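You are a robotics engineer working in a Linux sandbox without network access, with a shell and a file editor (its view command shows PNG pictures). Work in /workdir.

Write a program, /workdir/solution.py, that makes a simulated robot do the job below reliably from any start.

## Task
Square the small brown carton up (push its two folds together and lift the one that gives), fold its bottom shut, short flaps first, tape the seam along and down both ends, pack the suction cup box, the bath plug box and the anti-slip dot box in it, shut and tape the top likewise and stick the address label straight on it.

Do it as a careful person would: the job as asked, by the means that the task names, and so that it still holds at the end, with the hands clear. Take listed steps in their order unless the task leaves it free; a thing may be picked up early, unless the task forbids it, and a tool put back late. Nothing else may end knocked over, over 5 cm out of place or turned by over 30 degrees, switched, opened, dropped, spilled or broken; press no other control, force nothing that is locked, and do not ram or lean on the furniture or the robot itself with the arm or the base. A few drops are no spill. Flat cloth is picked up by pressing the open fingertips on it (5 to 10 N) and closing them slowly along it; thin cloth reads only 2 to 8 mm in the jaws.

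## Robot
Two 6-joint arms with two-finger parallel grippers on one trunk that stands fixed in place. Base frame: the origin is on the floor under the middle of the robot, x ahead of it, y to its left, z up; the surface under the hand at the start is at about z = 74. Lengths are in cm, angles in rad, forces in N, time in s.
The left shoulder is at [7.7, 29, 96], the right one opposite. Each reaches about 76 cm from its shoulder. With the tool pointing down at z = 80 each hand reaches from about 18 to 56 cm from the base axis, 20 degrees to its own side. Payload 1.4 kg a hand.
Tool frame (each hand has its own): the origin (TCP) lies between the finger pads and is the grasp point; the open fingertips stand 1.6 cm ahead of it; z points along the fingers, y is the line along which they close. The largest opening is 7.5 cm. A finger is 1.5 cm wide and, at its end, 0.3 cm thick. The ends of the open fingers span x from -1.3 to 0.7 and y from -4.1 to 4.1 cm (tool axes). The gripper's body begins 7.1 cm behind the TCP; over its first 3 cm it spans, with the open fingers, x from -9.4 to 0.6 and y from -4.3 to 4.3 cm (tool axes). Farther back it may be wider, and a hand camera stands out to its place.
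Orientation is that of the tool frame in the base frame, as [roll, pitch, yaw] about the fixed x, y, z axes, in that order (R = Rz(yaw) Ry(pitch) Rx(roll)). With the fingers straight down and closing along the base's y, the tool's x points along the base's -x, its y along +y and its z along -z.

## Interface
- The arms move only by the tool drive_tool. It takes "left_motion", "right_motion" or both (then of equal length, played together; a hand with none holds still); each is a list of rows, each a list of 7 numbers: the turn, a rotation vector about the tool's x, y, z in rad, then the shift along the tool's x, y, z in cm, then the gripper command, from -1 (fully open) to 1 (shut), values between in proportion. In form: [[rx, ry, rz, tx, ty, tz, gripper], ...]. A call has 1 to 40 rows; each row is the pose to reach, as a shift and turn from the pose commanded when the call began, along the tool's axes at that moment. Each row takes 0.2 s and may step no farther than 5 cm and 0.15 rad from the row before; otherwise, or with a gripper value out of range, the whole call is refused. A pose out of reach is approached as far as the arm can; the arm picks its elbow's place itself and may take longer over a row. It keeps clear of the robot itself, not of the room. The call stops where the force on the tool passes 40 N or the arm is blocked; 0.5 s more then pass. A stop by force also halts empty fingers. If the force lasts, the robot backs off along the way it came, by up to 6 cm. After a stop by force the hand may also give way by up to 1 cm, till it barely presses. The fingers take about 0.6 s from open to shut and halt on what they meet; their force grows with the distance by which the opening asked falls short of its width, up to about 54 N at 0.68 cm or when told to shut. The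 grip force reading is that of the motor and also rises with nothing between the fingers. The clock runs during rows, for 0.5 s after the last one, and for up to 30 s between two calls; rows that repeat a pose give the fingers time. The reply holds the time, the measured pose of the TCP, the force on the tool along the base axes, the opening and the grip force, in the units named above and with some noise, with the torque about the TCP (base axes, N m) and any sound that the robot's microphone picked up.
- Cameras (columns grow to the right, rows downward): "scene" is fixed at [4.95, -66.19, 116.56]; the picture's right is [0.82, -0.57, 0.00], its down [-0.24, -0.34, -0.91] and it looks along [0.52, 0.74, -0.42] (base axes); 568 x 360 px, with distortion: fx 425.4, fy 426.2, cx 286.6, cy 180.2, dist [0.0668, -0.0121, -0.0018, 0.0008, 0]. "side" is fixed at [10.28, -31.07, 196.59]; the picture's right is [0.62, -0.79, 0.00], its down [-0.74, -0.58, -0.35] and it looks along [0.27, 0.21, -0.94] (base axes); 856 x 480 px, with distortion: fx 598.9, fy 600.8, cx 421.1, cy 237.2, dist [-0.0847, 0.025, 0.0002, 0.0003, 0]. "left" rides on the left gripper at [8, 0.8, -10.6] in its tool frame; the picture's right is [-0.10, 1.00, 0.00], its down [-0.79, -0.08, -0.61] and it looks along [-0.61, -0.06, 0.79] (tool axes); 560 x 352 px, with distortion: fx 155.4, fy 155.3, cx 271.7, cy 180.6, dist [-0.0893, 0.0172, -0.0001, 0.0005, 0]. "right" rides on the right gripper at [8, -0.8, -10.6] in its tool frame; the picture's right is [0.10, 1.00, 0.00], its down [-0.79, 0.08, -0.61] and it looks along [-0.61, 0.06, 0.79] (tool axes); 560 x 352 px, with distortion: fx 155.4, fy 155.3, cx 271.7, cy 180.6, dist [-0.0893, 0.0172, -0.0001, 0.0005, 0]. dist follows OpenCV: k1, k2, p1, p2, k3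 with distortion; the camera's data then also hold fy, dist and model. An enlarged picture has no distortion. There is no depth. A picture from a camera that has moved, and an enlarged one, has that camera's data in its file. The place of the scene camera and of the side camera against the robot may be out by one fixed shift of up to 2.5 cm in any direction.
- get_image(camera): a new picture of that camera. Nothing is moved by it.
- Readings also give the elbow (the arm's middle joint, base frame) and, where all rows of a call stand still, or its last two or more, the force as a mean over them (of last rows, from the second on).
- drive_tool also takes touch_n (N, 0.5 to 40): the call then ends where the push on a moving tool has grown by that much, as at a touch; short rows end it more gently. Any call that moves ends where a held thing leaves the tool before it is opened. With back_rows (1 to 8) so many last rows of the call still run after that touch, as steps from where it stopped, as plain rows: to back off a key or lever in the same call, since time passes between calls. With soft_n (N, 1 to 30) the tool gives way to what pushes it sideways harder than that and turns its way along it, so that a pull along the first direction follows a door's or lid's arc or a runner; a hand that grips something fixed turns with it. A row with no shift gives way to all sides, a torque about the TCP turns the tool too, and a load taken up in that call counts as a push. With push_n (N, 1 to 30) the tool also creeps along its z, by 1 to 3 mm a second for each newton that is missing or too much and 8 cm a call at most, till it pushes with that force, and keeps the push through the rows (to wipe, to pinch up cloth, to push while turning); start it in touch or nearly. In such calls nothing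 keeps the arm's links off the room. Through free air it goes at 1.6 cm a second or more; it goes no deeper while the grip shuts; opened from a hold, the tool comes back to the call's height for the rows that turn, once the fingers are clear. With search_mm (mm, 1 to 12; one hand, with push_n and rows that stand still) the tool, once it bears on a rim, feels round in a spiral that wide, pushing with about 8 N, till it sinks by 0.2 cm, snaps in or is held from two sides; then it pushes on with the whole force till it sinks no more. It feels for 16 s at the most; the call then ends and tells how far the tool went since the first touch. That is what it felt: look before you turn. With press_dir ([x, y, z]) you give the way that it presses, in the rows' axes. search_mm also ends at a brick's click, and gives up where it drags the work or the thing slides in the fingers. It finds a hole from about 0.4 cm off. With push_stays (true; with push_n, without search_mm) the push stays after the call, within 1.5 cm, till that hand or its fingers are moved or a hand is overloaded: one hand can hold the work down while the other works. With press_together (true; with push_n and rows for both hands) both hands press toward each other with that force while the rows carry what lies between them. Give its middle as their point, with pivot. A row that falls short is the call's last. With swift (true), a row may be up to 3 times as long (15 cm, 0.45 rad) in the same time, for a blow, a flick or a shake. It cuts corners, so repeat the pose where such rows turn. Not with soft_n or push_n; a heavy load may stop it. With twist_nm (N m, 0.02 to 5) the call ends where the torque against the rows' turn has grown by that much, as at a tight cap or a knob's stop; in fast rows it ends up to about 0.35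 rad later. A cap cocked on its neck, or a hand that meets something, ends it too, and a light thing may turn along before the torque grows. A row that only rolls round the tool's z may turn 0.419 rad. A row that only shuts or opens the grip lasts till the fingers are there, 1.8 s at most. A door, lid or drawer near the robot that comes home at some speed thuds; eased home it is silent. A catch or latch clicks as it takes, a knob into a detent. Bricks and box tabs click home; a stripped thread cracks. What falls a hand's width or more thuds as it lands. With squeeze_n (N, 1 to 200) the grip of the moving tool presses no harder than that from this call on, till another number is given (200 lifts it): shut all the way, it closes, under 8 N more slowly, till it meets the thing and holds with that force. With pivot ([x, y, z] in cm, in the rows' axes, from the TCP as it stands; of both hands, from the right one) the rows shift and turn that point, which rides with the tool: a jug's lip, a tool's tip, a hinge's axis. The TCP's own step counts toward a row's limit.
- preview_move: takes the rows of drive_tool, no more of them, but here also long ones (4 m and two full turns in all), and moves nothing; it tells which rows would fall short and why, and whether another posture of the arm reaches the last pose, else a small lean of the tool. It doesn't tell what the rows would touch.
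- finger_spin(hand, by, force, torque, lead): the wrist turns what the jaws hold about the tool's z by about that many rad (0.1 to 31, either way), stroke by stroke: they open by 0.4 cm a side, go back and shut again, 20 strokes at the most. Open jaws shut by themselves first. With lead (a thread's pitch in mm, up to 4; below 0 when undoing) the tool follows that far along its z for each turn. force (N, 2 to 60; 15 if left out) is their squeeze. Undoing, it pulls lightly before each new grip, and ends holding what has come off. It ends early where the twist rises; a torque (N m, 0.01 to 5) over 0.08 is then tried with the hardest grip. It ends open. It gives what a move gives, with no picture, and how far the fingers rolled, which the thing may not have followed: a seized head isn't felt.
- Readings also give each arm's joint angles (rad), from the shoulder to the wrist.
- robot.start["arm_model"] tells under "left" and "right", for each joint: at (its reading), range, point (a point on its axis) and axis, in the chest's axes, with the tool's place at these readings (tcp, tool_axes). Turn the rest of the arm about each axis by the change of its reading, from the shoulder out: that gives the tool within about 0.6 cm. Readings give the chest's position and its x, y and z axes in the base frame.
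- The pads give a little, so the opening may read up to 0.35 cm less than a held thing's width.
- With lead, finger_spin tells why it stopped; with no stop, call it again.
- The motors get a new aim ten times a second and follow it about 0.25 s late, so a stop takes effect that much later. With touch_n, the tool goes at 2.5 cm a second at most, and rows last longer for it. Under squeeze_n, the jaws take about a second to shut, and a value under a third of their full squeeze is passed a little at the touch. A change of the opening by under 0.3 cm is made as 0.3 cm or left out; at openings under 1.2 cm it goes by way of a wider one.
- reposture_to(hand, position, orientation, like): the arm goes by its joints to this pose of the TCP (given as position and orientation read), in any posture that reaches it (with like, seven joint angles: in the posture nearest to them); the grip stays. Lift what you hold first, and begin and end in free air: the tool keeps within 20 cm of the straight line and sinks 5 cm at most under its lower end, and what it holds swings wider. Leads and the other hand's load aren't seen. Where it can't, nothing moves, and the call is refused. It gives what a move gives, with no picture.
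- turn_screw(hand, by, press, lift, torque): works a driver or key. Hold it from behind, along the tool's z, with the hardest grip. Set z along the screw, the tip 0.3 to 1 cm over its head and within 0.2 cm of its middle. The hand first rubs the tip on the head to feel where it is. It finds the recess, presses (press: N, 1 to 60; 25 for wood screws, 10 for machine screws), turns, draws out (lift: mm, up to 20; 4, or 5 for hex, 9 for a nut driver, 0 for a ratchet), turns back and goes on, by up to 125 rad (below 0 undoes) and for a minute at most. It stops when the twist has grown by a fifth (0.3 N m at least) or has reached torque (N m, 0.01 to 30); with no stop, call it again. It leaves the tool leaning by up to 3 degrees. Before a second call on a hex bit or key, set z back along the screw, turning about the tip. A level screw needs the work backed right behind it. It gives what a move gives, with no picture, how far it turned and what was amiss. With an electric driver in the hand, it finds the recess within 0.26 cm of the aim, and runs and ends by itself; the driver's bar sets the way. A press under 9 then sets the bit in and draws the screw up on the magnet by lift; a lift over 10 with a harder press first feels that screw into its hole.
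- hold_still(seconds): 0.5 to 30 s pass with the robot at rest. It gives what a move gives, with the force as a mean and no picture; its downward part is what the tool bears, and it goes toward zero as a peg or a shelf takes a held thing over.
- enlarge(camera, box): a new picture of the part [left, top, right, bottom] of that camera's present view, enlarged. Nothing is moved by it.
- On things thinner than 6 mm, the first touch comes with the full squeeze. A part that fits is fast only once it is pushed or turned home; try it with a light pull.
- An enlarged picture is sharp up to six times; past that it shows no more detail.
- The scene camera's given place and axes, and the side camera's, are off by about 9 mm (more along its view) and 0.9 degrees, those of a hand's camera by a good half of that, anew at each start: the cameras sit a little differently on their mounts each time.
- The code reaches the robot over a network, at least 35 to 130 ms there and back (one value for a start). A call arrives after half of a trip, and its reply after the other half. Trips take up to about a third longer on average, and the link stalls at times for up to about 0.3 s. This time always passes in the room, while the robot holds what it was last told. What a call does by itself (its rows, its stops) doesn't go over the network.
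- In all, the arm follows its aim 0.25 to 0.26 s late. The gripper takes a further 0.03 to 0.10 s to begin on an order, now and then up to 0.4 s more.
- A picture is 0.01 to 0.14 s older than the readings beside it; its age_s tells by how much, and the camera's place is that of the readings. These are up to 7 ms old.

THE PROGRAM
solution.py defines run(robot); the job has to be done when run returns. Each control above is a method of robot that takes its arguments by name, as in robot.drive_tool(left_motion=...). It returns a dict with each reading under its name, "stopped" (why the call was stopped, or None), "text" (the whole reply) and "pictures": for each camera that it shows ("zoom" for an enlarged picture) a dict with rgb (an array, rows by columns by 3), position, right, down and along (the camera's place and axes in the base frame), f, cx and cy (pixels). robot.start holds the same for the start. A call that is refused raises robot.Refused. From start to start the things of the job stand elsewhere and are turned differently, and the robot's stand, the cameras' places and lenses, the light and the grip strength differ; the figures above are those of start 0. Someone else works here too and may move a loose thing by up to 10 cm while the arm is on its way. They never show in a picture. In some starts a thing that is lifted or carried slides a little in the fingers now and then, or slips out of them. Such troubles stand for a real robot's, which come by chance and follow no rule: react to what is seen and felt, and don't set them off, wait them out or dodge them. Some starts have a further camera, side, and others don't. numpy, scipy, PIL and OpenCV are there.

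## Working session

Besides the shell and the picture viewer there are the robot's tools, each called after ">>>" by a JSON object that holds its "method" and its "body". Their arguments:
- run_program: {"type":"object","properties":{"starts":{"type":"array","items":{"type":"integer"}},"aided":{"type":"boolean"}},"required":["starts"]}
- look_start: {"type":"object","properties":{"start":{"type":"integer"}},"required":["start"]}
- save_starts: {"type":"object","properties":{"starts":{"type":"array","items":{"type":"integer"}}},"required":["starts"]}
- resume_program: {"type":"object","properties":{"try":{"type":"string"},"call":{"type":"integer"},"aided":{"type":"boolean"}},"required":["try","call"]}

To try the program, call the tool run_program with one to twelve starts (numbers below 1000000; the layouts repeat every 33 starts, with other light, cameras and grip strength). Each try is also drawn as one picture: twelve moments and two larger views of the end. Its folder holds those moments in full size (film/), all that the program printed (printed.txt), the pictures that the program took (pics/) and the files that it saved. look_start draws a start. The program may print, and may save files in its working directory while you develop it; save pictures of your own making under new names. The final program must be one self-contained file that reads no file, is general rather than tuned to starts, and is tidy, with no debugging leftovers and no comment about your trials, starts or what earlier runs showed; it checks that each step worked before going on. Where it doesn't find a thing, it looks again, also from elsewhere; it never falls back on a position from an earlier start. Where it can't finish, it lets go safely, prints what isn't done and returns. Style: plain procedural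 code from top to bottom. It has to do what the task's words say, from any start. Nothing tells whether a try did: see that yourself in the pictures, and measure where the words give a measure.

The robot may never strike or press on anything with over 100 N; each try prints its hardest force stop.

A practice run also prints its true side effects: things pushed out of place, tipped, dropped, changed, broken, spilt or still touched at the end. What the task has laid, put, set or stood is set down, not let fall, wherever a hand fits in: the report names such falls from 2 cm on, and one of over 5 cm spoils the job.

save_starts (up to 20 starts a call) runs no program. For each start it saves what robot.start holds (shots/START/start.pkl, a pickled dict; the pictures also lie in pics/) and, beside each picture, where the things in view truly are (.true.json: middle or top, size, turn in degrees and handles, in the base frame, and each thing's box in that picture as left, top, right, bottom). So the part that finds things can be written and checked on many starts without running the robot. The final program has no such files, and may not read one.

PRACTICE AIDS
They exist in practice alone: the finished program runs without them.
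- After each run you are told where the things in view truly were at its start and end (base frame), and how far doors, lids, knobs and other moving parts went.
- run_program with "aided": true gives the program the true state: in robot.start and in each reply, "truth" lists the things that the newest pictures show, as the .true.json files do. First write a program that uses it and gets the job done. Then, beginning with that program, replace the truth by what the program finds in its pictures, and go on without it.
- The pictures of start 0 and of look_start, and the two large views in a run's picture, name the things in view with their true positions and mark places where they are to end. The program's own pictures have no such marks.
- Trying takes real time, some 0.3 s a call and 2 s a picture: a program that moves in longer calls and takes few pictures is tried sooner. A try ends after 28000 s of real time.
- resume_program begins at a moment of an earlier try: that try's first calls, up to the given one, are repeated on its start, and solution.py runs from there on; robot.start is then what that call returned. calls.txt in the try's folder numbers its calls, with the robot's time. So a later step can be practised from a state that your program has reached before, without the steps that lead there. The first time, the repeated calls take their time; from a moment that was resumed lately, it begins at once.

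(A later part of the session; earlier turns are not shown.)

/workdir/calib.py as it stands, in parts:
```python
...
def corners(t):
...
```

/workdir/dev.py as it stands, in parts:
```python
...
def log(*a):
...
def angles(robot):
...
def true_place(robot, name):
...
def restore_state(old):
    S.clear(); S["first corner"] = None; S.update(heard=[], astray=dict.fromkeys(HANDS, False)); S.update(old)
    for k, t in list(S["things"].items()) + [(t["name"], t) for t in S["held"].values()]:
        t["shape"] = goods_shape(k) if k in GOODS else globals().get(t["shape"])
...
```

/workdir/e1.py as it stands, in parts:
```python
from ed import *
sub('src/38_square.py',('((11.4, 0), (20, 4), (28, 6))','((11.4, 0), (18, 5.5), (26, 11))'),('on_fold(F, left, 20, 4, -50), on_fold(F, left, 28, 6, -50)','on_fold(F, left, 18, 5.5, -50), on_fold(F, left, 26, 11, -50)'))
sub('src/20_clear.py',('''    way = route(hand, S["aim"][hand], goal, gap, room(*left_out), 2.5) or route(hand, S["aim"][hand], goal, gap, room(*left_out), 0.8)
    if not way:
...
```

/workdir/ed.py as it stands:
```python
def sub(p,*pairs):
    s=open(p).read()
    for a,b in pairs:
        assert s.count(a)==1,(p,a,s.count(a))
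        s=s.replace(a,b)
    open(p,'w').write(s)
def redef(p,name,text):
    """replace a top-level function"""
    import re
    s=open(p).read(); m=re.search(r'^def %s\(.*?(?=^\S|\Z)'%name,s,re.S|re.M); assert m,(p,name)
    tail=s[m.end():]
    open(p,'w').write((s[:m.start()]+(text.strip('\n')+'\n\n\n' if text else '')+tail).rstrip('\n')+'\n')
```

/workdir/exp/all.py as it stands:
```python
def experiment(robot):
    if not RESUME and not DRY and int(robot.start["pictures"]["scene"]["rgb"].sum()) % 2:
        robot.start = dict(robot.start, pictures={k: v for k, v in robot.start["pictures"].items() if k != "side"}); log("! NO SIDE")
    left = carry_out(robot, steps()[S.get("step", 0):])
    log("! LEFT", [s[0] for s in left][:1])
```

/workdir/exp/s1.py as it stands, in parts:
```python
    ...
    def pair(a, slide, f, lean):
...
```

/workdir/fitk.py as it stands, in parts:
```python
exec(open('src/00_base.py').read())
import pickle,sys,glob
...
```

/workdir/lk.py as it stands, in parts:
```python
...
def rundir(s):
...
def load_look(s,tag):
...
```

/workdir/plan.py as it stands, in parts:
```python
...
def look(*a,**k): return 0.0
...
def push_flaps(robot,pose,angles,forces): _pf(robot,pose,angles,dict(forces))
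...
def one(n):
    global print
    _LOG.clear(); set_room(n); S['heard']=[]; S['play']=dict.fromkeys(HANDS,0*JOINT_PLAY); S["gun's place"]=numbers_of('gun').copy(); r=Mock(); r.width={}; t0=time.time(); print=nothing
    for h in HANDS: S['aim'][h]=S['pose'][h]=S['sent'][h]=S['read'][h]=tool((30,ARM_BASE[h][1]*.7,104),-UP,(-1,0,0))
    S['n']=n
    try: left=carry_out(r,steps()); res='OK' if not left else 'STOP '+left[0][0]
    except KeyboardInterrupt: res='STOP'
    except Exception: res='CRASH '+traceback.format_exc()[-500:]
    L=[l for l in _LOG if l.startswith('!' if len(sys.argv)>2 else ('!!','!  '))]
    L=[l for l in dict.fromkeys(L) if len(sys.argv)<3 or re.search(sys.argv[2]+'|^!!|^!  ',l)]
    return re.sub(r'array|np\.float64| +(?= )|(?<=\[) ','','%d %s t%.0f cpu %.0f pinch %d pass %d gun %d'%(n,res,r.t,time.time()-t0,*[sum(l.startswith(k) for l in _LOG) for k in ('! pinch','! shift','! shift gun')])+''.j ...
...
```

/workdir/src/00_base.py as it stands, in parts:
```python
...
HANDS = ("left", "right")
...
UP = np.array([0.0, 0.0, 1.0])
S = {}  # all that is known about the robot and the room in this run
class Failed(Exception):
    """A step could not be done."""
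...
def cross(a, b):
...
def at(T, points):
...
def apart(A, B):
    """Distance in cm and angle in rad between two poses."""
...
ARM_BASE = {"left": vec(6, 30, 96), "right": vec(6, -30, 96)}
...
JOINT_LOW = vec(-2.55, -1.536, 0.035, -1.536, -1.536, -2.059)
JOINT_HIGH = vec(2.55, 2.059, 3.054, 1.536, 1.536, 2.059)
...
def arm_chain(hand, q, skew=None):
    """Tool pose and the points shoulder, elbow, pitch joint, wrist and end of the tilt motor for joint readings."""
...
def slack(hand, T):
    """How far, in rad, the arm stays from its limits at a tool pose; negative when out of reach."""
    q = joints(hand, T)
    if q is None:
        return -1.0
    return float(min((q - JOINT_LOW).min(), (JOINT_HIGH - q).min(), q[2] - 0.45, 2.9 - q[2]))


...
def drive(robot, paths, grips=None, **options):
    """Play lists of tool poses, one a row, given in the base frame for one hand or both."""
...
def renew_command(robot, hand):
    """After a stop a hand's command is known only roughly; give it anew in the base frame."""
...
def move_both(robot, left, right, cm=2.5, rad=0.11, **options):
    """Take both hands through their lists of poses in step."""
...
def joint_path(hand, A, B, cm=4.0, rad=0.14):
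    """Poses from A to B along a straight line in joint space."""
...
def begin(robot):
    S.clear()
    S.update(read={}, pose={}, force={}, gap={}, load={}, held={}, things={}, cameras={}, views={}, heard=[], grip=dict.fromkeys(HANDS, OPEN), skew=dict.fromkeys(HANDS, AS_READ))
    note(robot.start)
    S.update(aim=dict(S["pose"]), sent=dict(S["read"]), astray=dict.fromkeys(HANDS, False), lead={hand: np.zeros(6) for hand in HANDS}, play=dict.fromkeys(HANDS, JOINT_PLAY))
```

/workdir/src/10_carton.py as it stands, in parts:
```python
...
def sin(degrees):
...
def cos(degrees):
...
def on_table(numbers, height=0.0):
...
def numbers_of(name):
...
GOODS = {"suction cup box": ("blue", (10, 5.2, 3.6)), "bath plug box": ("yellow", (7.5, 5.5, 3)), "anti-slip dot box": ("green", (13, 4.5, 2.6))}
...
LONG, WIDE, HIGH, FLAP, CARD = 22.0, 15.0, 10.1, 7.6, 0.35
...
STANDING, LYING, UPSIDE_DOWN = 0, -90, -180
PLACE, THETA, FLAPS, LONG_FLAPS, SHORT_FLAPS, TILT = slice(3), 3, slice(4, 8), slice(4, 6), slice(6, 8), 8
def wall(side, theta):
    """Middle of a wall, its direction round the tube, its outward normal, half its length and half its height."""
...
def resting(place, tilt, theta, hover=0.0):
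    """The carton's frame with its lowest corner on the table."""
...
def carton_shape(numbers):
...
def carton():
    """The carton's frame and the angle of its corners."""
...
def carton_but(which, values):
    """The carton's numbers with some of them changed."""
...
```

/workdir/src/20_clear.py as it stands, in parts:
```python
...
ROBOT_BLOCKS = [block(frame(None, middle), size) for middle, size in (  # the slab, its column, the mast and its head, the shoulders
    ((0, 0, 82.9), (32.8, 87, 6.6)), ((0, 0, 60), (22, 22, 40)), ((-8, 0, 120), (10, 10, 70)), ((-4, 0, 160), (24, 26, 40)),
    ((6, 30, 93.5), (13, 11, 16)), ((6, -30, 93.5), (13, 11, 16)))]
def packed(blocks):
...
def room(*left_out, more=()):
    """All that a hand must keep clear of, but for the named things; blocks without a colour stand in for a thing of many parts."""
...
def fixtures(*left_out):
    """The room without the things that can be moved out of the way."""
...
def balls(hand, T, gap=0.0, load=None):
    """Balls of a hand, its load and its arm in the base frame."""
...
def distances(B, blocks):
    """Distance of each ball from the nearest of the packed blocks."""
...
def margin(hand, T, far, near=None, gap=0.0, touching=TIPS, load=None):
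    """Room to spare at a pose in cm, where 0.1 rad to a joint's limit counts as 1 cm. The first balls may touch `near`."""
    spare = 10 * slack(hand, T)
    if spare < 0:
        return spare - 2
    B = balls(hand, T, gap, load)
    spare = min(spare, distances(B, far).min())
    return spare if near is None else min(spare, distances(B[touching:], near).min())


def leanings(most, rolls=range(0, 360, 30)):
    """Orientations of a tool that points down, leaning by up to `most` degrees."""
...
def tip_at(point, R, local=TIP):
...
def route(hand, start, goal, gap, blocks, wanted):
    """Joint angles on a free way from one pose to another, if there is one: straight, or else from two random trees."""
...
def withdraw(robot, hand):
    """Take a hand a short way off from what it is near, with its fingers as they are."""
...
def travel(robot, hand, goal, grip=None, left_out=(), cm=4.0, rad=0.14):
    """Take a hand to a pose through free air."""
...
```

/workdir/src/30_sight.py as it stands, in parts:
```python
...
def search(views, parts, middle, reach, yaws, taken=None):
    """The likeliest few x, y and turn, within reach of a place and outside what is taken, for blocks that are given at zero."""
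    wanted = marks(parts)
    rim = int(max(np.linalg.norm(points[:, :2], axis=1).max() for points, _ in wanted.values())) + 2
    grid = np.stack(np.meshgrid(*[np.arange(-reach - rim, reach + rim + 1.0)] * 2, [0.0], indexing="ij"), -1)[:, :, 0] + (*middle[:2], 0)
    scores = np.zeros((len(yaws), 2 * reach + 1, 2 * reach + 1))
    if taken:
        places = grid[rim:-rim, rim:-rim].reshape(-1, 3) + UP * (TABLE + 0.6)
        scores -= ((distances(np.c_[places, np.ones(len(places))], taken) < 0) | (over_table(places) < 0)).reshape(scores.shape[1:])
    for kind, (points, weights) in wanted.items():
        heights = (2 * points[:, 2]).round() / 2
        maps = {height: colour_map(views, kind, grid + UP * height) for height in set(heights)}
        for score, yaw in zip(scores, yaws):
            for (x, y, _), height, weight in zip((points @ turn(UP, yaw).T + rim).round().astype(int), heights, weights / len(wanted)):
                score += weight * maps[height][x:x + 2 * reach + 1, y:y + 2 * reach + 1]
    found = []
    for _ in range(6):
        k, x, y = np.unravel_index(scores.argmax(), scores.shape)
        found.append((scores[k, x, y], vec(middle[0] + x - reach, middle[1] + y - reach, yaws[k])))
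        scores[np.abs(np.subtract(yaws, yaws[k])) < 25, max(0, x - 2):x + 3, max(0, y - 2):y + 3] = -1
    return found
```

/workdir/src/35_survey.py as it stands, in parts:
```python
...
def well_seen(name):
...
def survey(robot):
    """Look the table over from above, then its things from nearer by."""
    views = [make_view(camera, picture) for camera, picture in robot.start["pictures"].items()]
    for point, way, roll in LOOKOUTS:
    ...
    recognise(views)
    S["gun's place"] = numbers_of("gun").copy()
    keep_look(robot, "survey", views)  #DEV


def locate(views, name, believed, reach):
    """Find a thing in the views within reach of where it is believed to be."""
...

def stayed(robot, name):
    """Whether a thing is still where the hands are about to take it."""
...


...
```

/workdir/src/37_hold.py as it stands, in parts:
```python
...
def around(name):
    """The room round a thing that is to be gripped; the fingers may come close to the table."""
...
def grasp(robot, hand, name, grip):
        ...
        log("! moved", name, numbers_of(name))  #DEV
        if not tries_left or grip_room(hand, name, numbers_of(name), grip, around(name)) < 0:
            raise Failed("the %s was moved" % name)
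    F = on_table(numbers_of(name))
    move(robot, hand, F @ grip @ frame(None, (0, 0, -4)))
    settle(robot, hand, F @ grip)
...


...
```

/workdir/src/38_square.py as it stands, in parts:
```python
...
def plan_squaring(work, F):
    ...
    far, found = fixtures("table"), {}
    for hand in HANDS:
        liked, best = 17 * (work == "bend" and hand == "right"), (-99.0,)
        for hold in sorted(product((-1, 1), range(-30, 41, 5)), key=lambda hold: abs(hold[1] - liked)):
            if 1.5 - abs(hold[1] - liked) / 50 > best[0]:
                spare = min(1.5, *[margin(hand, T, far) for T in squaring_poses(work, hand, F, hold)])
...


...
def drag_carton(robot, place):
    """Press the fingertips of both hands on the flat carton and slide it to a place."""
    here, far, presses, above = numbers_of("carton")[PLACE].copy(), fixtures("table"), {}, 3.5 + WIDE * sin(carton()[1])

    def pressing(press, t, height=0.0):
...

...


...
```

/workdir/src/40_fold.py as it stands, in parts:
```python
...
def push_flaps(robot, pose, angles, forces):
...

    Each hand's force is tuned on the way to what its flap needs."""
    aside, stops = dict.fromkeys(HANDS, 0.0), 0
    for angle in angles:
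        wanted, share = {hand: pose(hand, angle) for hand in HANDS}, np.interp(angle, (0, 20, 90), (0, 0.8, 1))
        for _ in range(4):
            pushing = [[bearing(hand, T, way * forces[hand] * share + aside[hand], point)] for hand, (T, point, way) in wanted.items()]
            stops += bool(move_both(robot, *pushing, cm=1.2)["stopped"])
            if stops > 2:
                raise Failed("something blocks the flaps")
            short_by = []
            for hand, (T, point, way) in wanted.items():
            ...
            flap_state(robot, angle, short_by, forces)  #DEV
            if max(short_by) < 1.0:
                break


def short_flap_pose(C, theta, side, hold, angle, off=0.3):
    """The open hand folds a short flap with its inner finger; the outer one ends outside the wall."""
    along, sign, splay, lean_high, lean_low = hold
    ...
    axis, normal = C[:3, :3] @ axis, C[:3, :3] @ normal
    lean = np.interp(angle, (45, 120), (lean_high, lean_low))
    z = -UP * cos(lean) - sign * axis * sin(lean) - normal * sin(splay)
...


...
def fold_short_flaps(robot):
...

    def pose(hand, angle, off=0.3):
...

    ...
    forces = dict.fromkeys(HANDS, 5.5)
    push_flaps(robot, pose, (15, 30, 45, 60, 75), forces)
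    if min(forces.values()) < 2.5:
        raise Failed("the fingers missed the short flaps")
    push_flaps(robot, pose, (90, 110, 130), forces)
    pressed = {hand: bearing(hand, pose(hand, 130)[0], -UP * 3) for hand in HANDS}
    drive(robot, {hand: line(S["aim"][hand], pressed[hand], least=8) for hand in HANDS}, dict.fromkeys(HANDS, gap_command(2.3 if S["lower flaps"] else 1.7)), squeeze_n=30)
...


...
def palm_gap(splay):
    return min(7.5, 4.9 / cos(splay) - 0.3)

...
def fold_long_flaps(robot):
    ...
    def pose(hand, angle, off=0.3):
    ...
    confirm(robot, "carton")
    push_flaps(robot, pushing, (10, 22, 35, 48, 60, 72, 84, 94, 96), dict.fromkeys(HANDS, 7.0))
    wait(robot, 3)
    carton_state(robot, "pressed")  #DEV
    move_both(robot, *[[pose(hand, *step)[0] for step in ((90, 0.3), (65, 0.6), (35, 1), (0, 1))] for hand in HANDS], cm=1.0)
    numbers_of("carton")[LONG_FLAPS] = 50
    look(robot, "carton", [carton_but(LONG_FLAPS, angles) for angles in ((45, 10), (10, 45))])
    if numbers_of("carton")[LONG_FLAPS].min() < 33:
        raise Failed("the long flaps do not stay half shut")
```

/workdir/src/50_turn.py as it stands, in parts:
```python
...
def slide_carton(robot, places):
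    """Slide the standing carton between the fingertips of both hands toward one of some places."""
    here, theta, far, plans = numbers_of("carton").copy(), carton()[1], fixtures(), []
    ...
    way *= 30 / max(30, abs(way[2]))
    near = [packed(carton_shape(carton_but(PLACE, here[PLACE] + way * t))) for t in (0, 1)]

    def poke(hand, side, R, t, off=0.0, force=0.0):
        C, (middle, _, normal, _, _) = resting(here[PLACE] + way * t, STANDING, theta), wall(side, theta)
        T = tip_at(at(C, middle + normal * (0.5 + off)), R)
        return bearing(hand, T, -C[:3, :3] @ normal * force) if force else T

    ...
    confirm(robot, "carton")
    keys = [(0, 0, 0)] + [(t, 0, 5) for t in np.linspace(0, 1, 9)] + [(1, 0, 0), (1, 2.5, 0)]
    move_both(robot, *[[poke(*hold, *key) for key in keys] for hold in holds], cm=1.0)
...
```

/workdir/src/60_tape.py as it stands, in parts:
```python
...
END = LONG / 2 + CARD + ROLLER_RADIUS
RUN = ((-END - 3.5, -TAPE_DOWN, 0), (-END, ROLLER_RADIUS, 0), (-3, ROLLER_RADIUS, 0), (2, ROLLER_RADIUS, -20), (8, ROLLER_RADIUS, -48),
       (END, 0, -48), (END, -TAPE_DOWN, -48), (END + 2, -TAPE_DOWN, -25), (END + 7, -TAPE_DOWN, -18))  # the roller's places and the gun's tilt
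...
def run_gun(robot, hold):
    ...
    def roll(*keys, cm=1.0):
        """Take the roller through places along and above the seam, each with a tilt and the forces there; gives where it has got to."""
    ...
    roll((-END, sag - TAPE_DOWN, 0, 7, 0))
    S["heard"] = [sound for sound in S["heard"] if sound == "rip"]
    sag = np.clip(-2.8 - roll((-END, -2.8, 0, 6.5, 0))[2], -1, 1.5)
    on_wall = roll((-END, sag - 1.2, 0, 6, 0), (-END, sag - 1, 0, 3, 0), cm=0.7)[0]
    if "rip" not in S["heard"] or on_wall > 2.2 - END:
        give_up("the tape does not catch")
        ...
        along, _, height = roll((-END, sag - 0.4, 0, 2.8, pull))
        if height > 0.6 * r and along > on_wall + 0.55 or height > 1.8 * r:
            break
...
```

```bash
cd /workdir && export OMP_NUM_THREADS=1 && cat > /tmp/e.py <<'E'
from ed import *
sub('src/00_base.py',('''    return float(min((q - JOINT_LOW).min(), (JOINT_HIGH - q).min(), q[2] - 0.45, 2.9 - q[2]))''',
'''    bend = q[2] + S["skew"][hand][2] - 0.24
    return float(min((q - JOINT_LOW).min(), (JOINT_HIGH - q).min(), 0.65 * bend ** 2 - 0.03, 2.9 - q[2]))'''),
('"""How far, in rad, the arm stays from its limits at a tool pose; negative when out of reach."""','"""How far the arm stays from its limits at a tool pose, in rad or in dm of reach; negative when out of reach."""'))
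sub('src/20_clear.py',('''    B = balls(hand, T, gap, load)
    spare = min(spare, distances(B, far).min())
''','''    if T[0, 3] < 28:  # the robot keeps a hand off its body as if the fingers were open
        spare = min(spare, distances(balls(hand, T, 7.5), packed(ROBOT_BLOCKS)).min() - 0.3)
    B = balls(hand, T, gap, load)
    spare = min(spare, distances(B, far).min())
'''))
redef('src/20_clear.py','travel','''def travel(robot, hand, goal, grip=None):
    """Take a hand to a pose through free air."""
    gap = S["gap"][hand] if grip is None else max(S["gap"][hand], (1 - grip) * 3.75)
    for wanted in (2.5, 0.8, 0.7):
        if wanted < 0.8:
            withdraw(robot, hand)
        way = route(hand, S["aim"][hand], goal, gap, room(), wanted)
        if way:
            poses = [S["aim"][hand]] + [arm_chain(hand, q)[0] for q in way[1:]]
            renew_command(robot, hand)
            reply = drive(robot, {hand: [T for A, B in zip(poses, poses[1:]) for T in joint_path(hand, A, B)]}, None if grip is None else {hand: grip})
            if apart(S["aim"][hand], poses[-1])[0] < 3.5:
                return
            if reply["stopped"]:
                raise Failed("the %s hand was stopped on its way" % hand)
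    raise Failed("the %s hand finds no free way" % hand)
''')
sub('src/37_hold.py',('''around(name)) < 0:
            raise Failed("the %s was moved" % name)
    F = on_table(numbers_of(name))
''','''around(name)) < -0.5:
            raise Failed("the %s was moved" % name)
    F = on_table(numbers_of(name))
    S["homes"].setdefault(name, numbers_of(name).copy())
'''))
sub('src/00_base.py',('things={}, cameras={}','things={}, homes={}, cameras={}'))
sub('src/35_survey.py',('''    S["gun's place"] = numbers_of("gun").copy()
''',''),
('''def stayed(robot, name):''','''def glance(robot):
    """Take note if someone has moved any of the small things."""
    for name in [name for name in ("gun", "feeder", *GOODS) if name in S["things"]]:
        before = S["things"][name]
        look(robot, name, free=())
        if np.hypot(*(numbers_of(name) - before["numbers"])[:2]) < 2:
            S["things"][name] = before


def stayed(robot, name):'''))
sub('src/60_tape.py',('''S["gun's place"]''','S["homes"]["gun"]'),
('''    S["heard"] = [sound for sound in S["heard"] if sound == "rip"]
    sag = np.clip(-2.8 - roll((-END, -2.8, 0, 6.5, 0))[2], -1, 1.5)
''','''    sag = np.clip(-2.8 - roll((-END, -2.8, 0, 6.5, 0))[2], -1, 1.5)
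    S["heard"] = S["heard"][-1:]  # a false start does no harm if the tape has caught again
'''),
('height > 0.6 * r and','height > 0.75 * r and'))
sub('dev.py',('S.update(heard=[], astray','S.update(homes={"gun": old["gun\'s place"]} if "gun\'s place" in old else {}, heard=[], astray'))
sub('src/38_square.py',('''    here, far, presses, above = numbers_of("carton")[PLACE].copy(), fixtures("table"), {}, 3.5 + WIDE * sin(carton()[1])
''','''    here, far, above = numbers_of("carton")[PLACE].copy(), fixtures("table"), 3.5 + WIDE * sin(carton()[1])
'''),
('''    for hand in HANDS:
        options = [((x, y * np.sign(ARM_BASE[hand][1]), 1.2), R) for x in (0, -8, 8) for y in (13, 8) for R in leanings(45)]
        presses[hand] = max(options, key=lambda press: min(1.5, *[margin(hand, pressing(press, t), far) for t in (0, 1)]) - press[1][2, 2] + abs(press[0][1]) / 10 - abs(press[0][0]) / 40)
''','''    def choice(hand):
        """A hand's best few ways to press, each with its worth and the balls of the arm at its start and its end."""
        options = [((x, y * np.sign(ARM_BASE[hand][1]), 1.2), R) for x in (0, -8, 8) for y in (13, 8) for R in leanings(45)]
        rated = [(min(1.5, *[margin(hand, pressing(press, t), far) for t in (0, 1)]) - press[1][2, 2] + abs(press[0][1]) / 10 - abs(press[0][0]) / 40, press) for press in options]
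        return [(worth, press, [balls(hand, pressing(press, t)) for t in (0, 1)]) for worth, press in sorted(rated, key=lambda pair: -pair[0])[:30] if worth > 0]

    pairs = [(left[0] + right[0] + min(5.0, *map(between, left[2], right[2])), dict(left=left[1], right=right[1])) for left, right in product(*map(choice, HANDS))]
    if not pairs:
        raise Failed("the carton is out of reach")
    presses = max(pairs, key=lambda pair: pair[0])[1]
'''))
sub('src/40_fold.py',('''    Each hand's force is tuned on the way to what its flap needs."""
    aside, stops = dict.fromkeys(HANDS, 0.0), 0
''','''    Each hand's force is tuned on the way to what its flap needs. Gives the angle where a hand was blocked, or else the last one."""
    aside = dict.fromkeys(HANDS, 0.0)
'''),
('''            stops += bool(move_both(robot, *pushing, cm=1.2)["stopped"])
            if stops > 2:
                raise Failed("something blocks the flaps")
''','''            if move_both(robot, *pushing, cm=1.2)["stopped"]:
                return angle - 1
'''),
('''            if max(short_by) < 1.0:
                break
''','''            if max(short_by) < 1.0:
                break
        if max(short_by) > 3.0:
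            return angle - 1
    return angles[-1]
'''),
('np.interp(angle, (45, 120), (lean_high, lean_low))','np.interp(angle, (45, 90), (lean_high, lean_low))'),
('''    push_flaps(robot, pose, (15, 30, 45, 60, 75), forces)
    if min(forces.values()) < 2.5:
        raise Failed("the fingers missed the short flaps")
    push_flaps(robot, pose, (90, 110, 130), forces)
''','''    if push_flaps(robot, pose, (15, 30, 45, 60, 75), forces) < 75 or min(forces.values()) < 2.5 and numbers_of("carton")[SHORT_FLAPS].max() < 25:
        raise Failed("the fingers missed the short flaps")
    numbers_of("carton")[SHORT_FLAPS] = 60
    if push_flaps(robot, pose, (90, 110, 130), forces) < 130:
        raise Failed("something blocks the short flaps")
'''),
('''    return min(7.5, 4.9 / cos(splay) - 0.3)''','''    return max(6.7, 4.9 / cos(splay) - 0.3)'''),
('''    push_flaps(robot, pushing, (10, 22, 35, 48, 60, 72, 84, 94, 96), dict.fromkeys(HANDS, 7.0))
''','''    last = push_flaps(robot, pushing, (10, 22, 35, 48, 60, 72, 84, 94, 96), dict.fromkeys(HANDS, 7.0))
'''),
('''    move_both(robot, *[[pose(hand, *step)[0] for step in ((90, 0.3), (65, 0.6), (35, 1), (0, 1))] for hand in HANDS], cm=1.0)
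    numbers_of("carton")[LONG_FLAPS] = 50
    look(robot, "carton", [carton_but(LONG_FLAPS, angles) for angles in ((45, 10), (10, 45))])
''','''    move_both(robot, *[[pose(hand, min(angle, last), off)[0] for angle, off in ((90, 0.3), (65, 0.6), (35, 1), (0, 1))] for hand in HANDS], cm=1.0)
    numbers_of("carton")[LONG_FLAPS] = 50
    look(robot, "carton", [carton_but(LONG_FLAPS, angles) for angles in ((45, 10), (10, 45), (10, 10))])
'''))
sub('src/50_turn.py',('''    """Slide the standing carton between the fingertips of both hands toward one of some places."""''','''    """Slide the standing carton between the fingertips of both hands toward one of some places; to turn it on the spot they push near its corners."""'''),
('''    near = [packed(carton_shape(carton_but(PLACE, here[PLACE] + way * t))) for t in (0, 1)]
''','''    near = [packed(carton_shape(carton_but(PLACE, here[PLACE] + way * t))) for t in (0, 1)]
    twist = np.sign(way[2]) * (np.hypot(*way[:2]) < min(2.5, abs(way[2]) / 3))
'''),
('''        C, (middle, _, normal, _, _) = resting(here[PLACE] + way * t, STANDING, theta), wall(side, theta)
        T = tip_at(at(C, middle + normal * (0.5 + off)), R)
''','''        C, (middle, _, normal, half, _) = resting(here[PLACE] + way * t, STANDING, theta), wall(side, theta)
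        T = tip_at(at(C, middle + normal * (0.5 + off) + cross(UP, normal) * twist * (half - 3)), R)
'''),
('[(t, 0, 5) for t in np.linspace(0, 1, 9)]','[(t, 0, 2 if twist else 5) for t in np.linspace(0, 1, 9)]'))
sub('src/80_job.py',('''        for _ in range(4):
            try:
                step(''','''        for _ in range(6):
            try:
                glance(robot)
                step('''))
E
PYTHONPATH=. python /tmp/e.py && grep -n "gun's place" -r src dev.py lab.py plan.py dry.py k30.py; cat > k50.py <<'E'
# usage: k50.py RUN/START... : false updates of glance on saved carton looks
exec(open('/workdir/lk.py').read().split("if __name__")[0])
import time,os,re
class Rb: pass
for a in sys.argv[1:]:
    calls=[int(m[1]) for m in re.finditer(r'==== \d+ .* call (\d+)',open(rundir(a)+'/log.txt').read())][1:]
    files=sorted(glob.glob(rundir(a)+'/look_*.pkl')); o=[]; t0=time.process_time(); cnt=0
    for c in calls:
        f=next((f for f in files if int(os.path.basename(f)[5:8])>=c),None)
        if not f: continue
        name,before,V,truth=load_look(f,None); rb=Rb(); rb.truth=truth
        for k in [k for k in ("gun","feeder",*GOODS) if k in S['things']]:
            b=S['things'][k]; S['things'][k]=locate(V,k,b['numbers'],13); cnt+=1
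            d=np.hypot(*(numbers_of(k)-b['numbers'])[:2]); tp=true_place(rb,k); t=S['things'][k]
            if well_seen(k) and d>2: o.append('#%d %s moved %.1f err %s s%.0f n%d d%.2f'%(c,k[:6],d,None if tp is None else np.hypot(*(numbers_of(k)-tp)[:2]).round(1),100*t['share'],t['count'],t['doubt'][:2].max()))
            S['things'][k]=b
    print(a,cnt,'%.1f s each'%((time.process_time()-t0)/max(cnt,1)),o[:5],flush=True)
E
(python k50.py 74/254 74/240 74/248 73/209 73/219 73/220 73/222 > /tmp/a.txt 2>&1 &) ; python k50.py 74/232 74/233 73/223 73/224 73/225 73/226 73/228 73/229; cat /tmp/a.txt
```

```text
dev.py:200:    S.clear(); S["first corner"] = None; S.update(homes={"gun": old["gun's place"]} if "gun's place" in old else {}, heard=[], astray=dict.fromkeys(HANDS, False)); S.update(old)
plan.py:55:    _LOG.clear(); set_room(n); S['heard']=[]; S['play']=dict.fromkeys(HANDS,0*JOINT_PLAY); S["gun's place"]=numbers_of('gun').copy(); r=Mock(); r.width={}; t0=time.time(); print=nothing
74/232 43 0.5 s each []
74/233 43 0.4 s each []
73/223 49 0.5 s each []
73/224 49 0.5 s each []
73/225 49 0.4 s each []
73/226 30 0.6 s each []
73/228 49 0.5 s each ['#55 suctio moved 2.1 err 0.5 s77 n39 d0.15', '#109 bath p moved 2.6 err 0.6 s44 n27 d0.20']
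73/229 49 0.6 s each []
74/254 30 0.5 s each ['#82 feeder moved 8.6 err 0.1 s89 n106 d0.20', '#124 feeder moved 8.5 err 0.1 s76 n113 d0.10', '#151 feeder moved 13.9 err None s49 n35 d0.28', '#239 feeder moved 8.4 err 0.2 s68 n73 d0.27']
74/240 49 0.4 s each ['#49 suctio moved 3.4 err 0.4 s87 n30 d0.20', '#104 suctio moved 3.3 err 0.1 s86 n14 d0.25']
74/248 49 0.4 s each ['#49 suctio moved 5.3 err 0.4 s95 n37 d0.23']
73/209 49 0.4 s each []
73/219 30 0.4 s each []
73/220 49 0.5 s each []
73/222 49 0.5 s each []
```

```bash
cd /workdir && export OMP_NUM_THREADS=1 && python - <<'E'
from ed import *
sub('src/35_survey.py',('''before["numbers"])[:2]) < 2:''','''before["numbers"])[:2]) < 2 or S["things"][name]["share"] < 0.6:'''))
E
sed -i "s/S\[\"gun's place\"\]=numbers_of('gun').copy();/S['homes']={};/" plan.py; cat plan.py | head -70; (timeout 570 python plan.py 0,1,2,3,4,6,7,8,9 > /tmp/a.txt 2>&1 &); timeout 570 python plan.py 29,11,14,20,23 > /tmp/b.txt 2>&1; cat /tmp/a.txt /tmp/b.txt | cut -c1-250
```

```text
# kinematic dry run of the whole job on modelled layouts: plan.py 0,1,2 [v]
exec(open('/workdir/lab.py').read())
from multiprocessing import Pool
class Mock:
    class Refused(Exception): pass
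    n=0; t=0; truth={}
    def rep(s,P=None):
        o=dict(text='',stopped=None,time=s.t)
        for h in HANDS:
            A=(P or {}).get(h,S['sent'][h]); o[h+'_position']=A[:3,3]; o[h+'_orientation']=Rotation.from_matrix(A[:3,:3]).as_euler('xyz'); o[h+'_ft_force']=[0,0,0]; o[h+'_finger_gap']=max(s.width.get(h,.3),(1-S['grip'][h])*3.75)
        return o
    def drive_tool(s,**k):
        s.n+=1; P={}
        for h in HANDS:
            rows=k.get(h+'_motion')
            if rows is None: continue
            bad=0
            for r in rows:
                P[h]=S['sent'][h]@frame(Rotation.from_rotvec(r[:3]).as_matrix(),r[3:6]); bad+=joints(h,P[h],AS_READ) is None
            if bad: log('!! out of reach',h,bad)
            n=len(rows)
        s.t+=n*.2+.6; S.setdefault('heard',[]).append('rip')
        return s.rep(P)
    def hold_still(s,seconds): s.t+=seconds; return s.rep()
def look(*a,**k): return 0.0
def nothing(*a,**k): return None,20,{}
survey=see_grip=snap=boxes_state=carton_state=tr=gun_state=checkpoint=state=print_=nothing
def shows(*a): return []
_grasp=grasp
def grasp(robot,hand,name,grip):
    robot.width[hand]=handling(name)[0]; _grasp(robot,hand,name,grip)
_release=release
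def release(robot,hand,gap):
    _release(robot,hand,gap); robot.width[hand]=.3
def stiff(f):
    def g(*args):
        global bearing
        b=bearing; bearing=lambda hand,T,*a: T
        try: return f(*args)
        finally: bearing=b
    return g
lift_fold,hold_flaps,run_gun=map(stiff,(lift_fold,hold_flaps,run_gun))
flap_state=nothing
_pf=push_flaps
def push_flaps(robot,pose,angles,forces): _pf(robot,pose,angles,dict(forces))
_aof=ahead_of_friction
def ahead_of_friction(hand,path):
    w=min(-1 if q is None else min((q-JOINT_LOW).min(),(JOINT_HIGH-q).min()) for T in path for q in [joints(hand,T)])
    if w<-0.03: log('!  beyond limit',hand,'%.2f'%w,[f.name for f in traceback.extract_stack()[-5:-2]])
    return _aof(hand,path)
def recover(robot):
    pickle.dump(plain_state(),open('/workdir/v/mock%d.pkl'%S['n'],'wb')); raise KeyboardInterrupt
def one(n):
    global print
    _LOG.clear(); set_room(n); S['heard']=[]; S['play']=dict.fromkeys(HANDS,0*JOINT_PLAY); S['homes']={}; r=Mock(); r.width={}; t0=time.time(); print=nothing
    for h in HANDS: S['aim'][h]=S['pose'][h]=S['sent'][h]=S['read'][h]=tool((30,ARM_BASE[h][1]*.7,104),-UP,(-1,0,0))
    S['n']=n
    try: left=carry_out(r,steps()); res='OK' if not left else 'STOP '+left[0][0]
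    except KeyboardInterrupt: res='STOP'
    except Exception: res='CRASH '+traceback.format_exc()[-500:]
    L=[l for l in _LOG if l.startswith('!' if len(sys.argv)>2 else ('!!','!  '))]
    L=[l for l in dict.fromkeys(L) if len(sys.argv)<3 or re.search(sys.argv[2]+'|^!!|^!  ',l)]
    return re.sub(r'array|np\.float64| +(?= )|(?<=\[) ','','%d %s t%.0f cpu %.0f pinch %d pass %d gun %d'%(n,res,r.t,time.time()-t0,*[sum(l.startswith(k) for l in _LOG) for k in ('! pinch','! shift','! shift gun')])+''.join('\n   '+l[:200] for l in L))
if __name__=='__main__':
    N=range(32) if sys.argv[1]=='all' else [int(a) for a in sys.argv[1].split(',')]
    with Pool(2) as p:
        for o in p.imap(one,N): sys.stdout.write(o+'\n'); sys.stdout.flush()
0 STOP t94 cpu 19 pinch 1 pass 0 gun 0
 !! FAILED fold the short bottom flaps Traceback (most recent call last):
 File "all", line 2616, in carry_out
 File "all", line 2549, in shut_short_flaps
 File "all", line 1722, in fold_short_flaps
1 STOP t99 cpu 105 pinch 1 pass 0 gun 0
 !! FAILED fold the short bottom flaps Traceback (most recent call last):
 File "all", line 2616, in carry_out
 File "all", line 2549, in shut_short_flaps
 File "all", line 1722, in fold_short_flaps
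2 STOP t111 cpu 81 pinch 1 pass 1 gun 0
 !! FAILED fold the short bottom flaps Traceback (most recent call last):
 File "all", line 2616, in carry_out
 File "all", line 2549, in shut_short_flaps
 File "all", line 1722, in fold_short_flaps
3 STOP t119 cpu 15 pinch 1 pass 2 gun 0
 !! FAILED fold the short bottom flaps Traceback (most recent call last):
 File "all", line 2616, in carry_out
 File "all", line 2549, in shut_short_flaps
 File "all", line 1722, in fold_short_flaps
4 STOP t95 cpu 14 pinch 1 pass 0 gun 0
 !! FAILED fold the short bottom flaps Traceback (most recent call last):
 File "all", line 2616, in carry_out
 File "all", line 2549, in shut_short_flaps
 File "all", line 1722, in fold_short_flaps
6 STOP t94 cpu 13 pinch 1 pass 0 gun 0
 !! FAILED fold the short bottom flaps Traceback (most recent call last):
 File "all", line 2616, in carry_out
 File "all", line 2549, in shut_short_flaps
 File "all", line 1722, in fold_short_flaps
7 STOP t91 cpu 14 pinch 1 pass 0 gun 0
 !! FAILED fold the short bottom flaps Traceback (most recent call last):
 File "all", line 2616, in carry_out
 File "all", line 2549, in shut_short_flaps
 File "all", line 1722, in fold_short_flaps
8 STOP t93 cpu 14 pinch 1 pass 0 gun 0
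 !! FAILED fold the short bottom flaps Traceback (most recent call last):
 File "all", line 2616, in carry_out
 File "all", line 2549, in shut_short_flaps
 File "all", line 1722, in fold_short_flaps
9 STOP t95 cpu 12 pinch 1 pass 0 gun 0
 !! FAILED fold the short bottom flaps Traceback (most recent call last):
 File "all", line 2616, in carry_out
 File "all", line 2549, in shut_short_flaps
 File "all", line 1722, in fold_short_flaps
29 STOP t136 cpu 53 pinch 1 pass 2 gun 0
 !! FAILED fold the short bottom flaps Traceback (most recent call last):
 File "all", line 2616, in carry_out
 File "all", line 2549, in shut_short_flaps
 File "all", line 1722, in fold_short_flaps
11 STOP t141 cpu 44 pinch 1 pass 2 gun 0
 !! FAILED fold the short bottom flaps Traceback (most recent call last):
 File "all", line 2616, in carry_out
 File "all", line 2549, in shut_short_flaps
 File "all", line 1722, in fold_short_flaps
14 STOP t122 cpu 28 pinch 1 pass 1 gun 0
 !! FAILED fold the short bottom flaps Traceback (most recent call last):
 File "all", line 2616, in carry_out
 File "all", line 2549, in shut_short_flaps
 File "all", line 1722, in fold_short_flaps
20 STOP t95 cpu 20 pinch 1 pass 0 gun 0
 !! FAILED fold the short bottom flaps Traceback (most recent call last):
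 File "all", line 2616, in carry_out
 File "all", line 2549, in shut_short_flaps
 File "all", line 1722, in fold_short_flaps
23 STOP t112 cpu 116 pinch 1 pass 0 gun 0
 !! FAILED fold the short bottom flaps Traceback (most recent call last):
 File "all", line 2616, in carry_out
 File "all", line 2549, in shut_short_flaps
 File "all", line 1722, in fold_short_flaps
```

```bash
cd /workdir && export OMP_NUM_THREADS=1 && sed -i 's/forces): _pf(robot/forces): return _pf(robot/' plan.py && timeout 578 python plan.py 0,29,11,1,14,2,20,9,23 "drag" 2>&1 | cut -c1-200
```

```text
0 OK t695 cpu 33 pinch 2 pass 6 gun 2
29 OK t813 cpu 80 pinch 2 pass 9 gun 2
 ! drag [0. 13. -0. -0.5 -0.9] [0. -8. -0.5 0. -0.9]
11 OK t750 cpu 49 pinch 2 pass 7 gun 2
 ! drag [0. 13. -0. -0.5 -0.9] [ 0. -13. -0.4 0.2 -0.9]
1 OK t676 cpu 245 pinch 4 pass 2 gun 2
14 STOP t530 cpu 40 pinch 2 pass 6 gun 1
 ! drag [0. 13. -0. -0.3 -1. ] [ 0. -13. 0. 0. -1.]
 !! FAILED fold the short top flaps the fingers missed the short flaps
2 OK t724 cpu 150 pinch 4 pass 4 gun 2
```

```bash
cd /workdir && export OMP_NUM_THREADS=1 && pkill -f plan.py; ./b.py exp/all.py
```

```text
(no output)
```

>>> {"method": "run_program", "body": {"starts": [264,265,266,271,276,278,280,282,283,284,292,293], "aided": true}}

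```text
start 264: the program ran to its end; ended at 989 s after 565 calls; force stops 0; side effects: none; picture: runs/075_start264/film.png
truly, at the start (base frame, cm): small brown carton middle [44.2, -6.8, 74.2], turned -87.0 degrees; suction cup box middle [30.2, 14.2, 75.8], turned -61.0 degrees; small brown carton inside top [39.8, -7.0, 81.8], turned -87.0 degrees; bath plug box middle [47.3, 17.1, 75.5], turned 116.0 degrees; anti-slip dot box middle [32.8, 26.1, 75.3], turned 164.0 degrees; address label middle [60.8, 14.3, 81.5], turned -78.0 degrees; small brown carton left bottom flap middle [35.6, -3.7, 74.8], turned to 0.0 degrees (shut 90.0, open 0.0); small brown carton front bottom flap middle [35.4, -7.3, 74.2], turned to 0.0 degrees (shut 90.0, open 0.0); small brown carton left wall middle [44.1, -3.3, 74.8], turned to 2.0 degrees (shut 90.0, open 0.0); small brown carton back bottom flap middle [36.1, -22.2, 75.1], turned to 0.0 degrees (shut 90.0, open 0.0); small brown carton back wall middle [44.9, -21.8, 75.1], turned to 178.0 degrees (shut 90.0, open 0.0); small brown carton right bottom flap middle [36.6, -25.7, 74.4], turned to -0.0 degrees (shut 90.0, open 0.0); small brown carton left top flap middle [52.6, -2.9, 74.8], turned to 0.0 degrees (shut 90.0, open 0.0); small brown carton right wall middle [45.1, -25.3, 74.4], turned to 2.0 degrees (shut 90.0, open 0.0); small brown carton front top flap middle [53.1, -6.4, 74.2], turned to 0.0 degrees (shut 90.0, open 0.0); small brown carton back top flap middle [53.8, -21.4, 75.1], turned to 0.0 degrees (shut 90.0, open 0.0)
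truly, at the end (base frame, cm): small brown carton middle [44.9, -3.9, 79.2], turned -45.0 degrees; address label middle [37.5, -11.2, 84.5], turned -135.0 degrees; small brown carton back top flap middle [37.2, -12.5, 84.3], turned to 90.3 degrees (shut 90.0, open 0.0); small brown carton back wall middle [34.5, -15.2, 79.2], turned to 92.1 degrees (shut 90.0, open 0.0); small brown carton right top flap middle [44.9, -14.8, 83.9], turned to 90.0 degrees (shut 90.0, open 0.0); door lever middle [5.4, 51.3, 102.1], turned to -0.0 degrees (shut 0.0, open 40.0); small brown carton right wall middle [47.7, -17.4, 79.2], turned to 87.9 degrees (shut 90.0, open 0.0); small brown carton front top flap middle [42.3, -6.6, 84.3], turned to 90.2 degrees (shut 90.0, open 0.0); small brown carton left top flap middle [34.6, -4.3, 83.9], turned to 90.0 degrees (shut 90.0, open 0.0); small brown carton back bottom flap middle [37.2, -12.5, 74.2], turned to 90.0 degrees (shut 90.0, open 0.0); small brown carton left wall middle [31.8, -1.7, 79.2], turned to 87.9 degrees (shut 90.0, open 0.0); blue tape gun middle [56.0, -48.1, 76.9], turned 12.0 degrees; spare tape roll middle [60.0, 42.9, 76.4], turned -177.0 degrees; label feeder middle [64.1, 15.0, 77.7], turned -78.0 degrees; spare tape roll middle [68.6, 32.4, 76.4], turned -177.0 degrees
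truly, parts that move: small brown carton left bottom flap turns from 90 (shut) to 0 (open) degrees: 0 at the start, 0 to 164.5 on the way, 89.8 at the end; small brown carton front bottom flap turns from 90 (shut) to 0 (open) degrees: 0 at the start, -3 to 90.6 on the way, 90 at the end; small brown carton left wall turns from 90 (shut) to 0 (open) degrees: 2 at the start, 2 to 135 on the way, 87.9 at the end; small brown carton back bottom flap turns from 90 (shut) to 0 (open) degrees: 0 at the start, -7.7 to 90.6 on the way, 90 at the end; small brown carton back wall turns from 90 (shut) to 0 (open) degrees: 178 at the start, 45 to 178 on the way, 92.1 at the end; small brown carton right bottom flap turns from 90 (shut) to 0 (open) degrees: -0 at the start, -0 to 161.5 on the way, 89.8 at the end; small brown carton left top flap turns from 90 (shut) to 0 (open) degrees: 0 at the start, 0 to 149.1 on the way, 90 at the end; small brown carton right wall turns from 90 (shut) to 0 (open) degrees: 2 at the start, 2 to 135 on the way, 87.9 at the end

start 265: the program ran to its end; ended at 1332 s after 611 calls; force stops 0; side effects: none; picture: runs/075_start265/film.png
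truly, at the start (base frame, cm): small brown carton middle [43.0, 16.0, 74.2], turned -50.0 degrees; suction cup box middle [36.8, 41.9, 75.8], turned -62.0 degrees; small brown carton inside top [39.5, 13.2, 81.8], turned -50.0 degrees; bath plug box middle [23.5, 46.1, 75.5], turned 48.0 degrees; anti-slip dot box middle [26.0, 30.5, 75.3], turned -86.0 degrees; address label middle [49.9, 45.3, 81.5], turned -48.0 degrees; small brown carton left bottom flap middle [34.2, 13.3, 74.8], turned to 0.0 degrees (shut 90.0, open 0.0); small brown carton front bottom flap middle [36.1, 10.3, 74.2], turned to 0.0 degrees (shut 90.0, open 0.0); small brown carton back bottom flap middle [45.7, -1.2, 75.1], turned to 0.0 degrees (shut 90.0, open 0.0); small brown carton left wall middle [40.7, 18.7, 74.8], turned to 2.0 degrees (shut 90.0, open 0.0); spare tape roll middle [31.8, 66.9, 76.4], turned -139.0 degrees; label feeder middle [52.3, 47.5, 77.7], turned -48.0 degrees; small brown carton right bottom flap middle [48.3, -3.6, 74.4], turned to -0.0 degrees (shut 90.0, open 0.0); spare tape roll middle [45.0, 64.0, 76.4], turned -139.0 degrees; small brown carton back wall middle [52.6, 4.5, 75.1], turned to 178.0 degrees (shut 90.0, open 0.0); small brown carton left top flap middle [47.3, 24.2, 74.8], turned to 0.0 degrees (shut 90.0, open 0.0)
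truly, at the end (base frame, cm): small brown carton middle [49.7, 17.8, 79.2], turned -25.0 degrees; suction cup box middle [49.4, 14.8, 76.5], turned -24.0 degrees; small brown carton inside top [46.5, 10.8, 74.8], turned -25.0 degrees; bath plug box middle [51.4, 4.3, 76.2], turned 151.0 degrees; anti-slip dot box middle [41.3, 9.0, 76.0], turned -27.0 degrees; address label middle [45.6, 7.9, 84.5], turned -115.0 degrees; small brown carton left top flap middle [40.0, 13.9, 83.9], turned to 89.9 degrees (shut 90.0, open 0.0); small brown carton left wall middle [36.5, 15.4, 79.2], turned to 88.6 degrees (shut 90.0, open 0.0); small brown carton front top flap middle [48.1, 14.3, 84.3], turned to 90.2 degrees (shut 90.0, open 0.0); small brown carton left bottom flap middle [40.0, 13.9, 74.5], turned to 89.7 degrees (shut 90.0, open 0.0); small brown carton back top flap middle [45.2, 7.1, 84.3], turned to 90.3 degrees (shut 90.0, open 0.0); label feeder middle [52.3, 47.5, 77.7], turned -47.0 degrees; small brown carton front bottom flap middle [48.1, 14.3, 74.2], turned to 90.0 degrees (shut 90.0, open 0.0); small brown carton right top flap middle [53.3, 7.6, 83.9], turned to 89.9 degrees (shut 90.0, open 0.0); small brown carton back wall middle [43.6, 3.7, 79.2], turned to 91.4 degrees (shut 90.0, open 0.0); small brown carton back bottom flap middle [45.2, 7.1, 74.2], turned to 90.0 degrees (shut 90.0, open 0.0)
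truly, parts that move: small brown carton left bottom flap turns from 90 (shut) to 0 (open) degrees: 0 at the start, 0 to 164.3 on the way, 89.7 at the end; small brown carton front bottom flap turns from 90 (shut) to 0 (open) degrees: 0 at the start, -2 to 90.6 on the way, 90 at the end; small brown carton back bottom flap turns from 90 (shut) to 0 (open) degrees: 0 at the start, -9.3 to 90.6 on the way, 90 at the end; small brown carton left wall turns from 90 (shut) to 0 (open) degrees: 2 at the start, 2 to 135 on the way, 88.6 at the end; small brown carton right bottom flap turns from 90 (shut) to 0 (open) degrees: -0 at the start, -0 to 166.5 on the way, 89.8 at the end; small brown carton back wall turns from 90 (shut) to 0 (open) degrees: 178 at the start, 45 to 178 on the way, 91.4 at the end; small brown carton left top flap turns from 90 (shut) to 0 (open) degrees: 0 at the start, 0 to 149.4 on the way, 89.9 at the end; small brown carton front top flap turns from 90 (shut) to 0 (open) degrees: 0 at the start, -7.4 to 90.3 on the way, 90.2 at the end
Could not square the carton up: the carton does not stay square.
Could not tape the bottom: the gun is out of reach.
Could not pack the bath plug box: the bath plug box was moved.
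Could not tape the top: the roller does not get over the edge.

start 266: the program ran to its end; ended at 1186 s after 553 calls; force stops 0; side effects: order cups was dropped, not set down; suction cup box was let fall 6 cm into its place; picture: runs/075_start266/film.png
truly, at the start (base frame, cm): small brown carton middle [47.0, 17.4, 74.2], turned -54.0 degrees; suction cup box middle [23.5, 34.5, 75.8], turned 117.0 degrees; small brown carton inside top [43.4, 14.8, 81.8], turned -54.0 degrees; bath plug box middle [35.6, 35.3, 75.5], turned 142.0 degrees; anti-slip dot box middle [23.1, 54.2, 75.3], turned 54.0 degrees; address label middle [44.2, 45.6, 81.5], turned -30.0 degrees; small brown carton front bottom flap middle [39.8, 12.2, 74.2], turned to 0.0 degrees (shut 90.0, open 0.0); small brown carton left bottom flap middle [38.0, 15.3, 74.8], turned to 0.0 degrees (shut 90.0, open 0.0); label feeder middle [45.9, 48.5, 77.7], turned -30.0 degrees; small brown carton back bottom flap middle [48.6, 0.1, 75.1], turned to 0.0 degrees (shut 90.0, open 0.0); small brown carton right bottom flap middle [50.9, -2.5, 74.4], turned to -0.0 degrees (shut 90.0, open 0.0); small brown carton left wall middle [44.9, 20.3, 74.8], turned to 2.0 degrees (shut 90.0, open 0.0); small brown carton back wall middle [55.8, 5.3, 75.1], turned to 178.0 degrees (shut 90.0, open 0.0); small brown carton right wall middle [57.8, 2.4, 74.4], turned to 2.0 degrees (shut 90.0, open 0.0); small brown carton left top flap middle [51.8, 25.3, 74.8], turned to 0.0 degrees (shut 90.0, open 0.0); spare tape roll middle [36.7, 72.0, 76.4], turned -141.0 degrees
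truly, at the end (base frame, cm): small brown carton middle [49.6, 21.9, 79.2], turned -76.0 degrees; suction cup box middle [30.1, 49.5, 76.6], turned 151.0 degrees; small brown carton inside top [42.1, 20.0, 74.8], turned -76.0 degrees; bath plug box middle [47.3, 13.8, 76.3], turned -75.0 degrees; anti-slip dot box middle [23.1, 54.2, 75.3], turned 54.0 degrees; address label middle [44.2, 45.6, 81.5], turned -30.0 degrees; small brown carton left top flap middle [39.5, 30.5, 87.7], turned to 1.0 degrees (shut 90.0, open 0.0); small brown carton back top flap middle [34.8, 17.5, 88.1], turned to -1.0 degrees (shut 90.0, open 0.0); small brown carton left wall middle [39.5, 30.5, 79.2], turned to 87.5 degrees (shut 90.0, open 0.0); small brown carton front top flap middle [50.3, 22.0, 88.0], turned to -11.2 degrees (shut 90.0, open 0.0); small brown carton back wall middle [34.8, 17.5, 79.2], turned to 92.5 degrees (shut 90.0, open 0.0); small brown carton left bottom flap middle [40.6, 26.9, 74.8], turned to 93.1 degrees (shut 90.0, open 0.0); small brown carton back bottom flap middle [38.5, 18.4, 74.2], turned to 90.4 degrees (shut 90.0, open 0.0); small brown carton right top flap middle [44.9, 8.8, 87.7], turned to -0.0 degrees (shut 90.0, open 0.0); label feeder middle [45.9, 48.5, 77.7], turned -30.0 degrees; small brown carton front bottom flap middle [45.9, 20.9, 74.2], turned to 90.4 degrees (shut 90.0, open 0.0)
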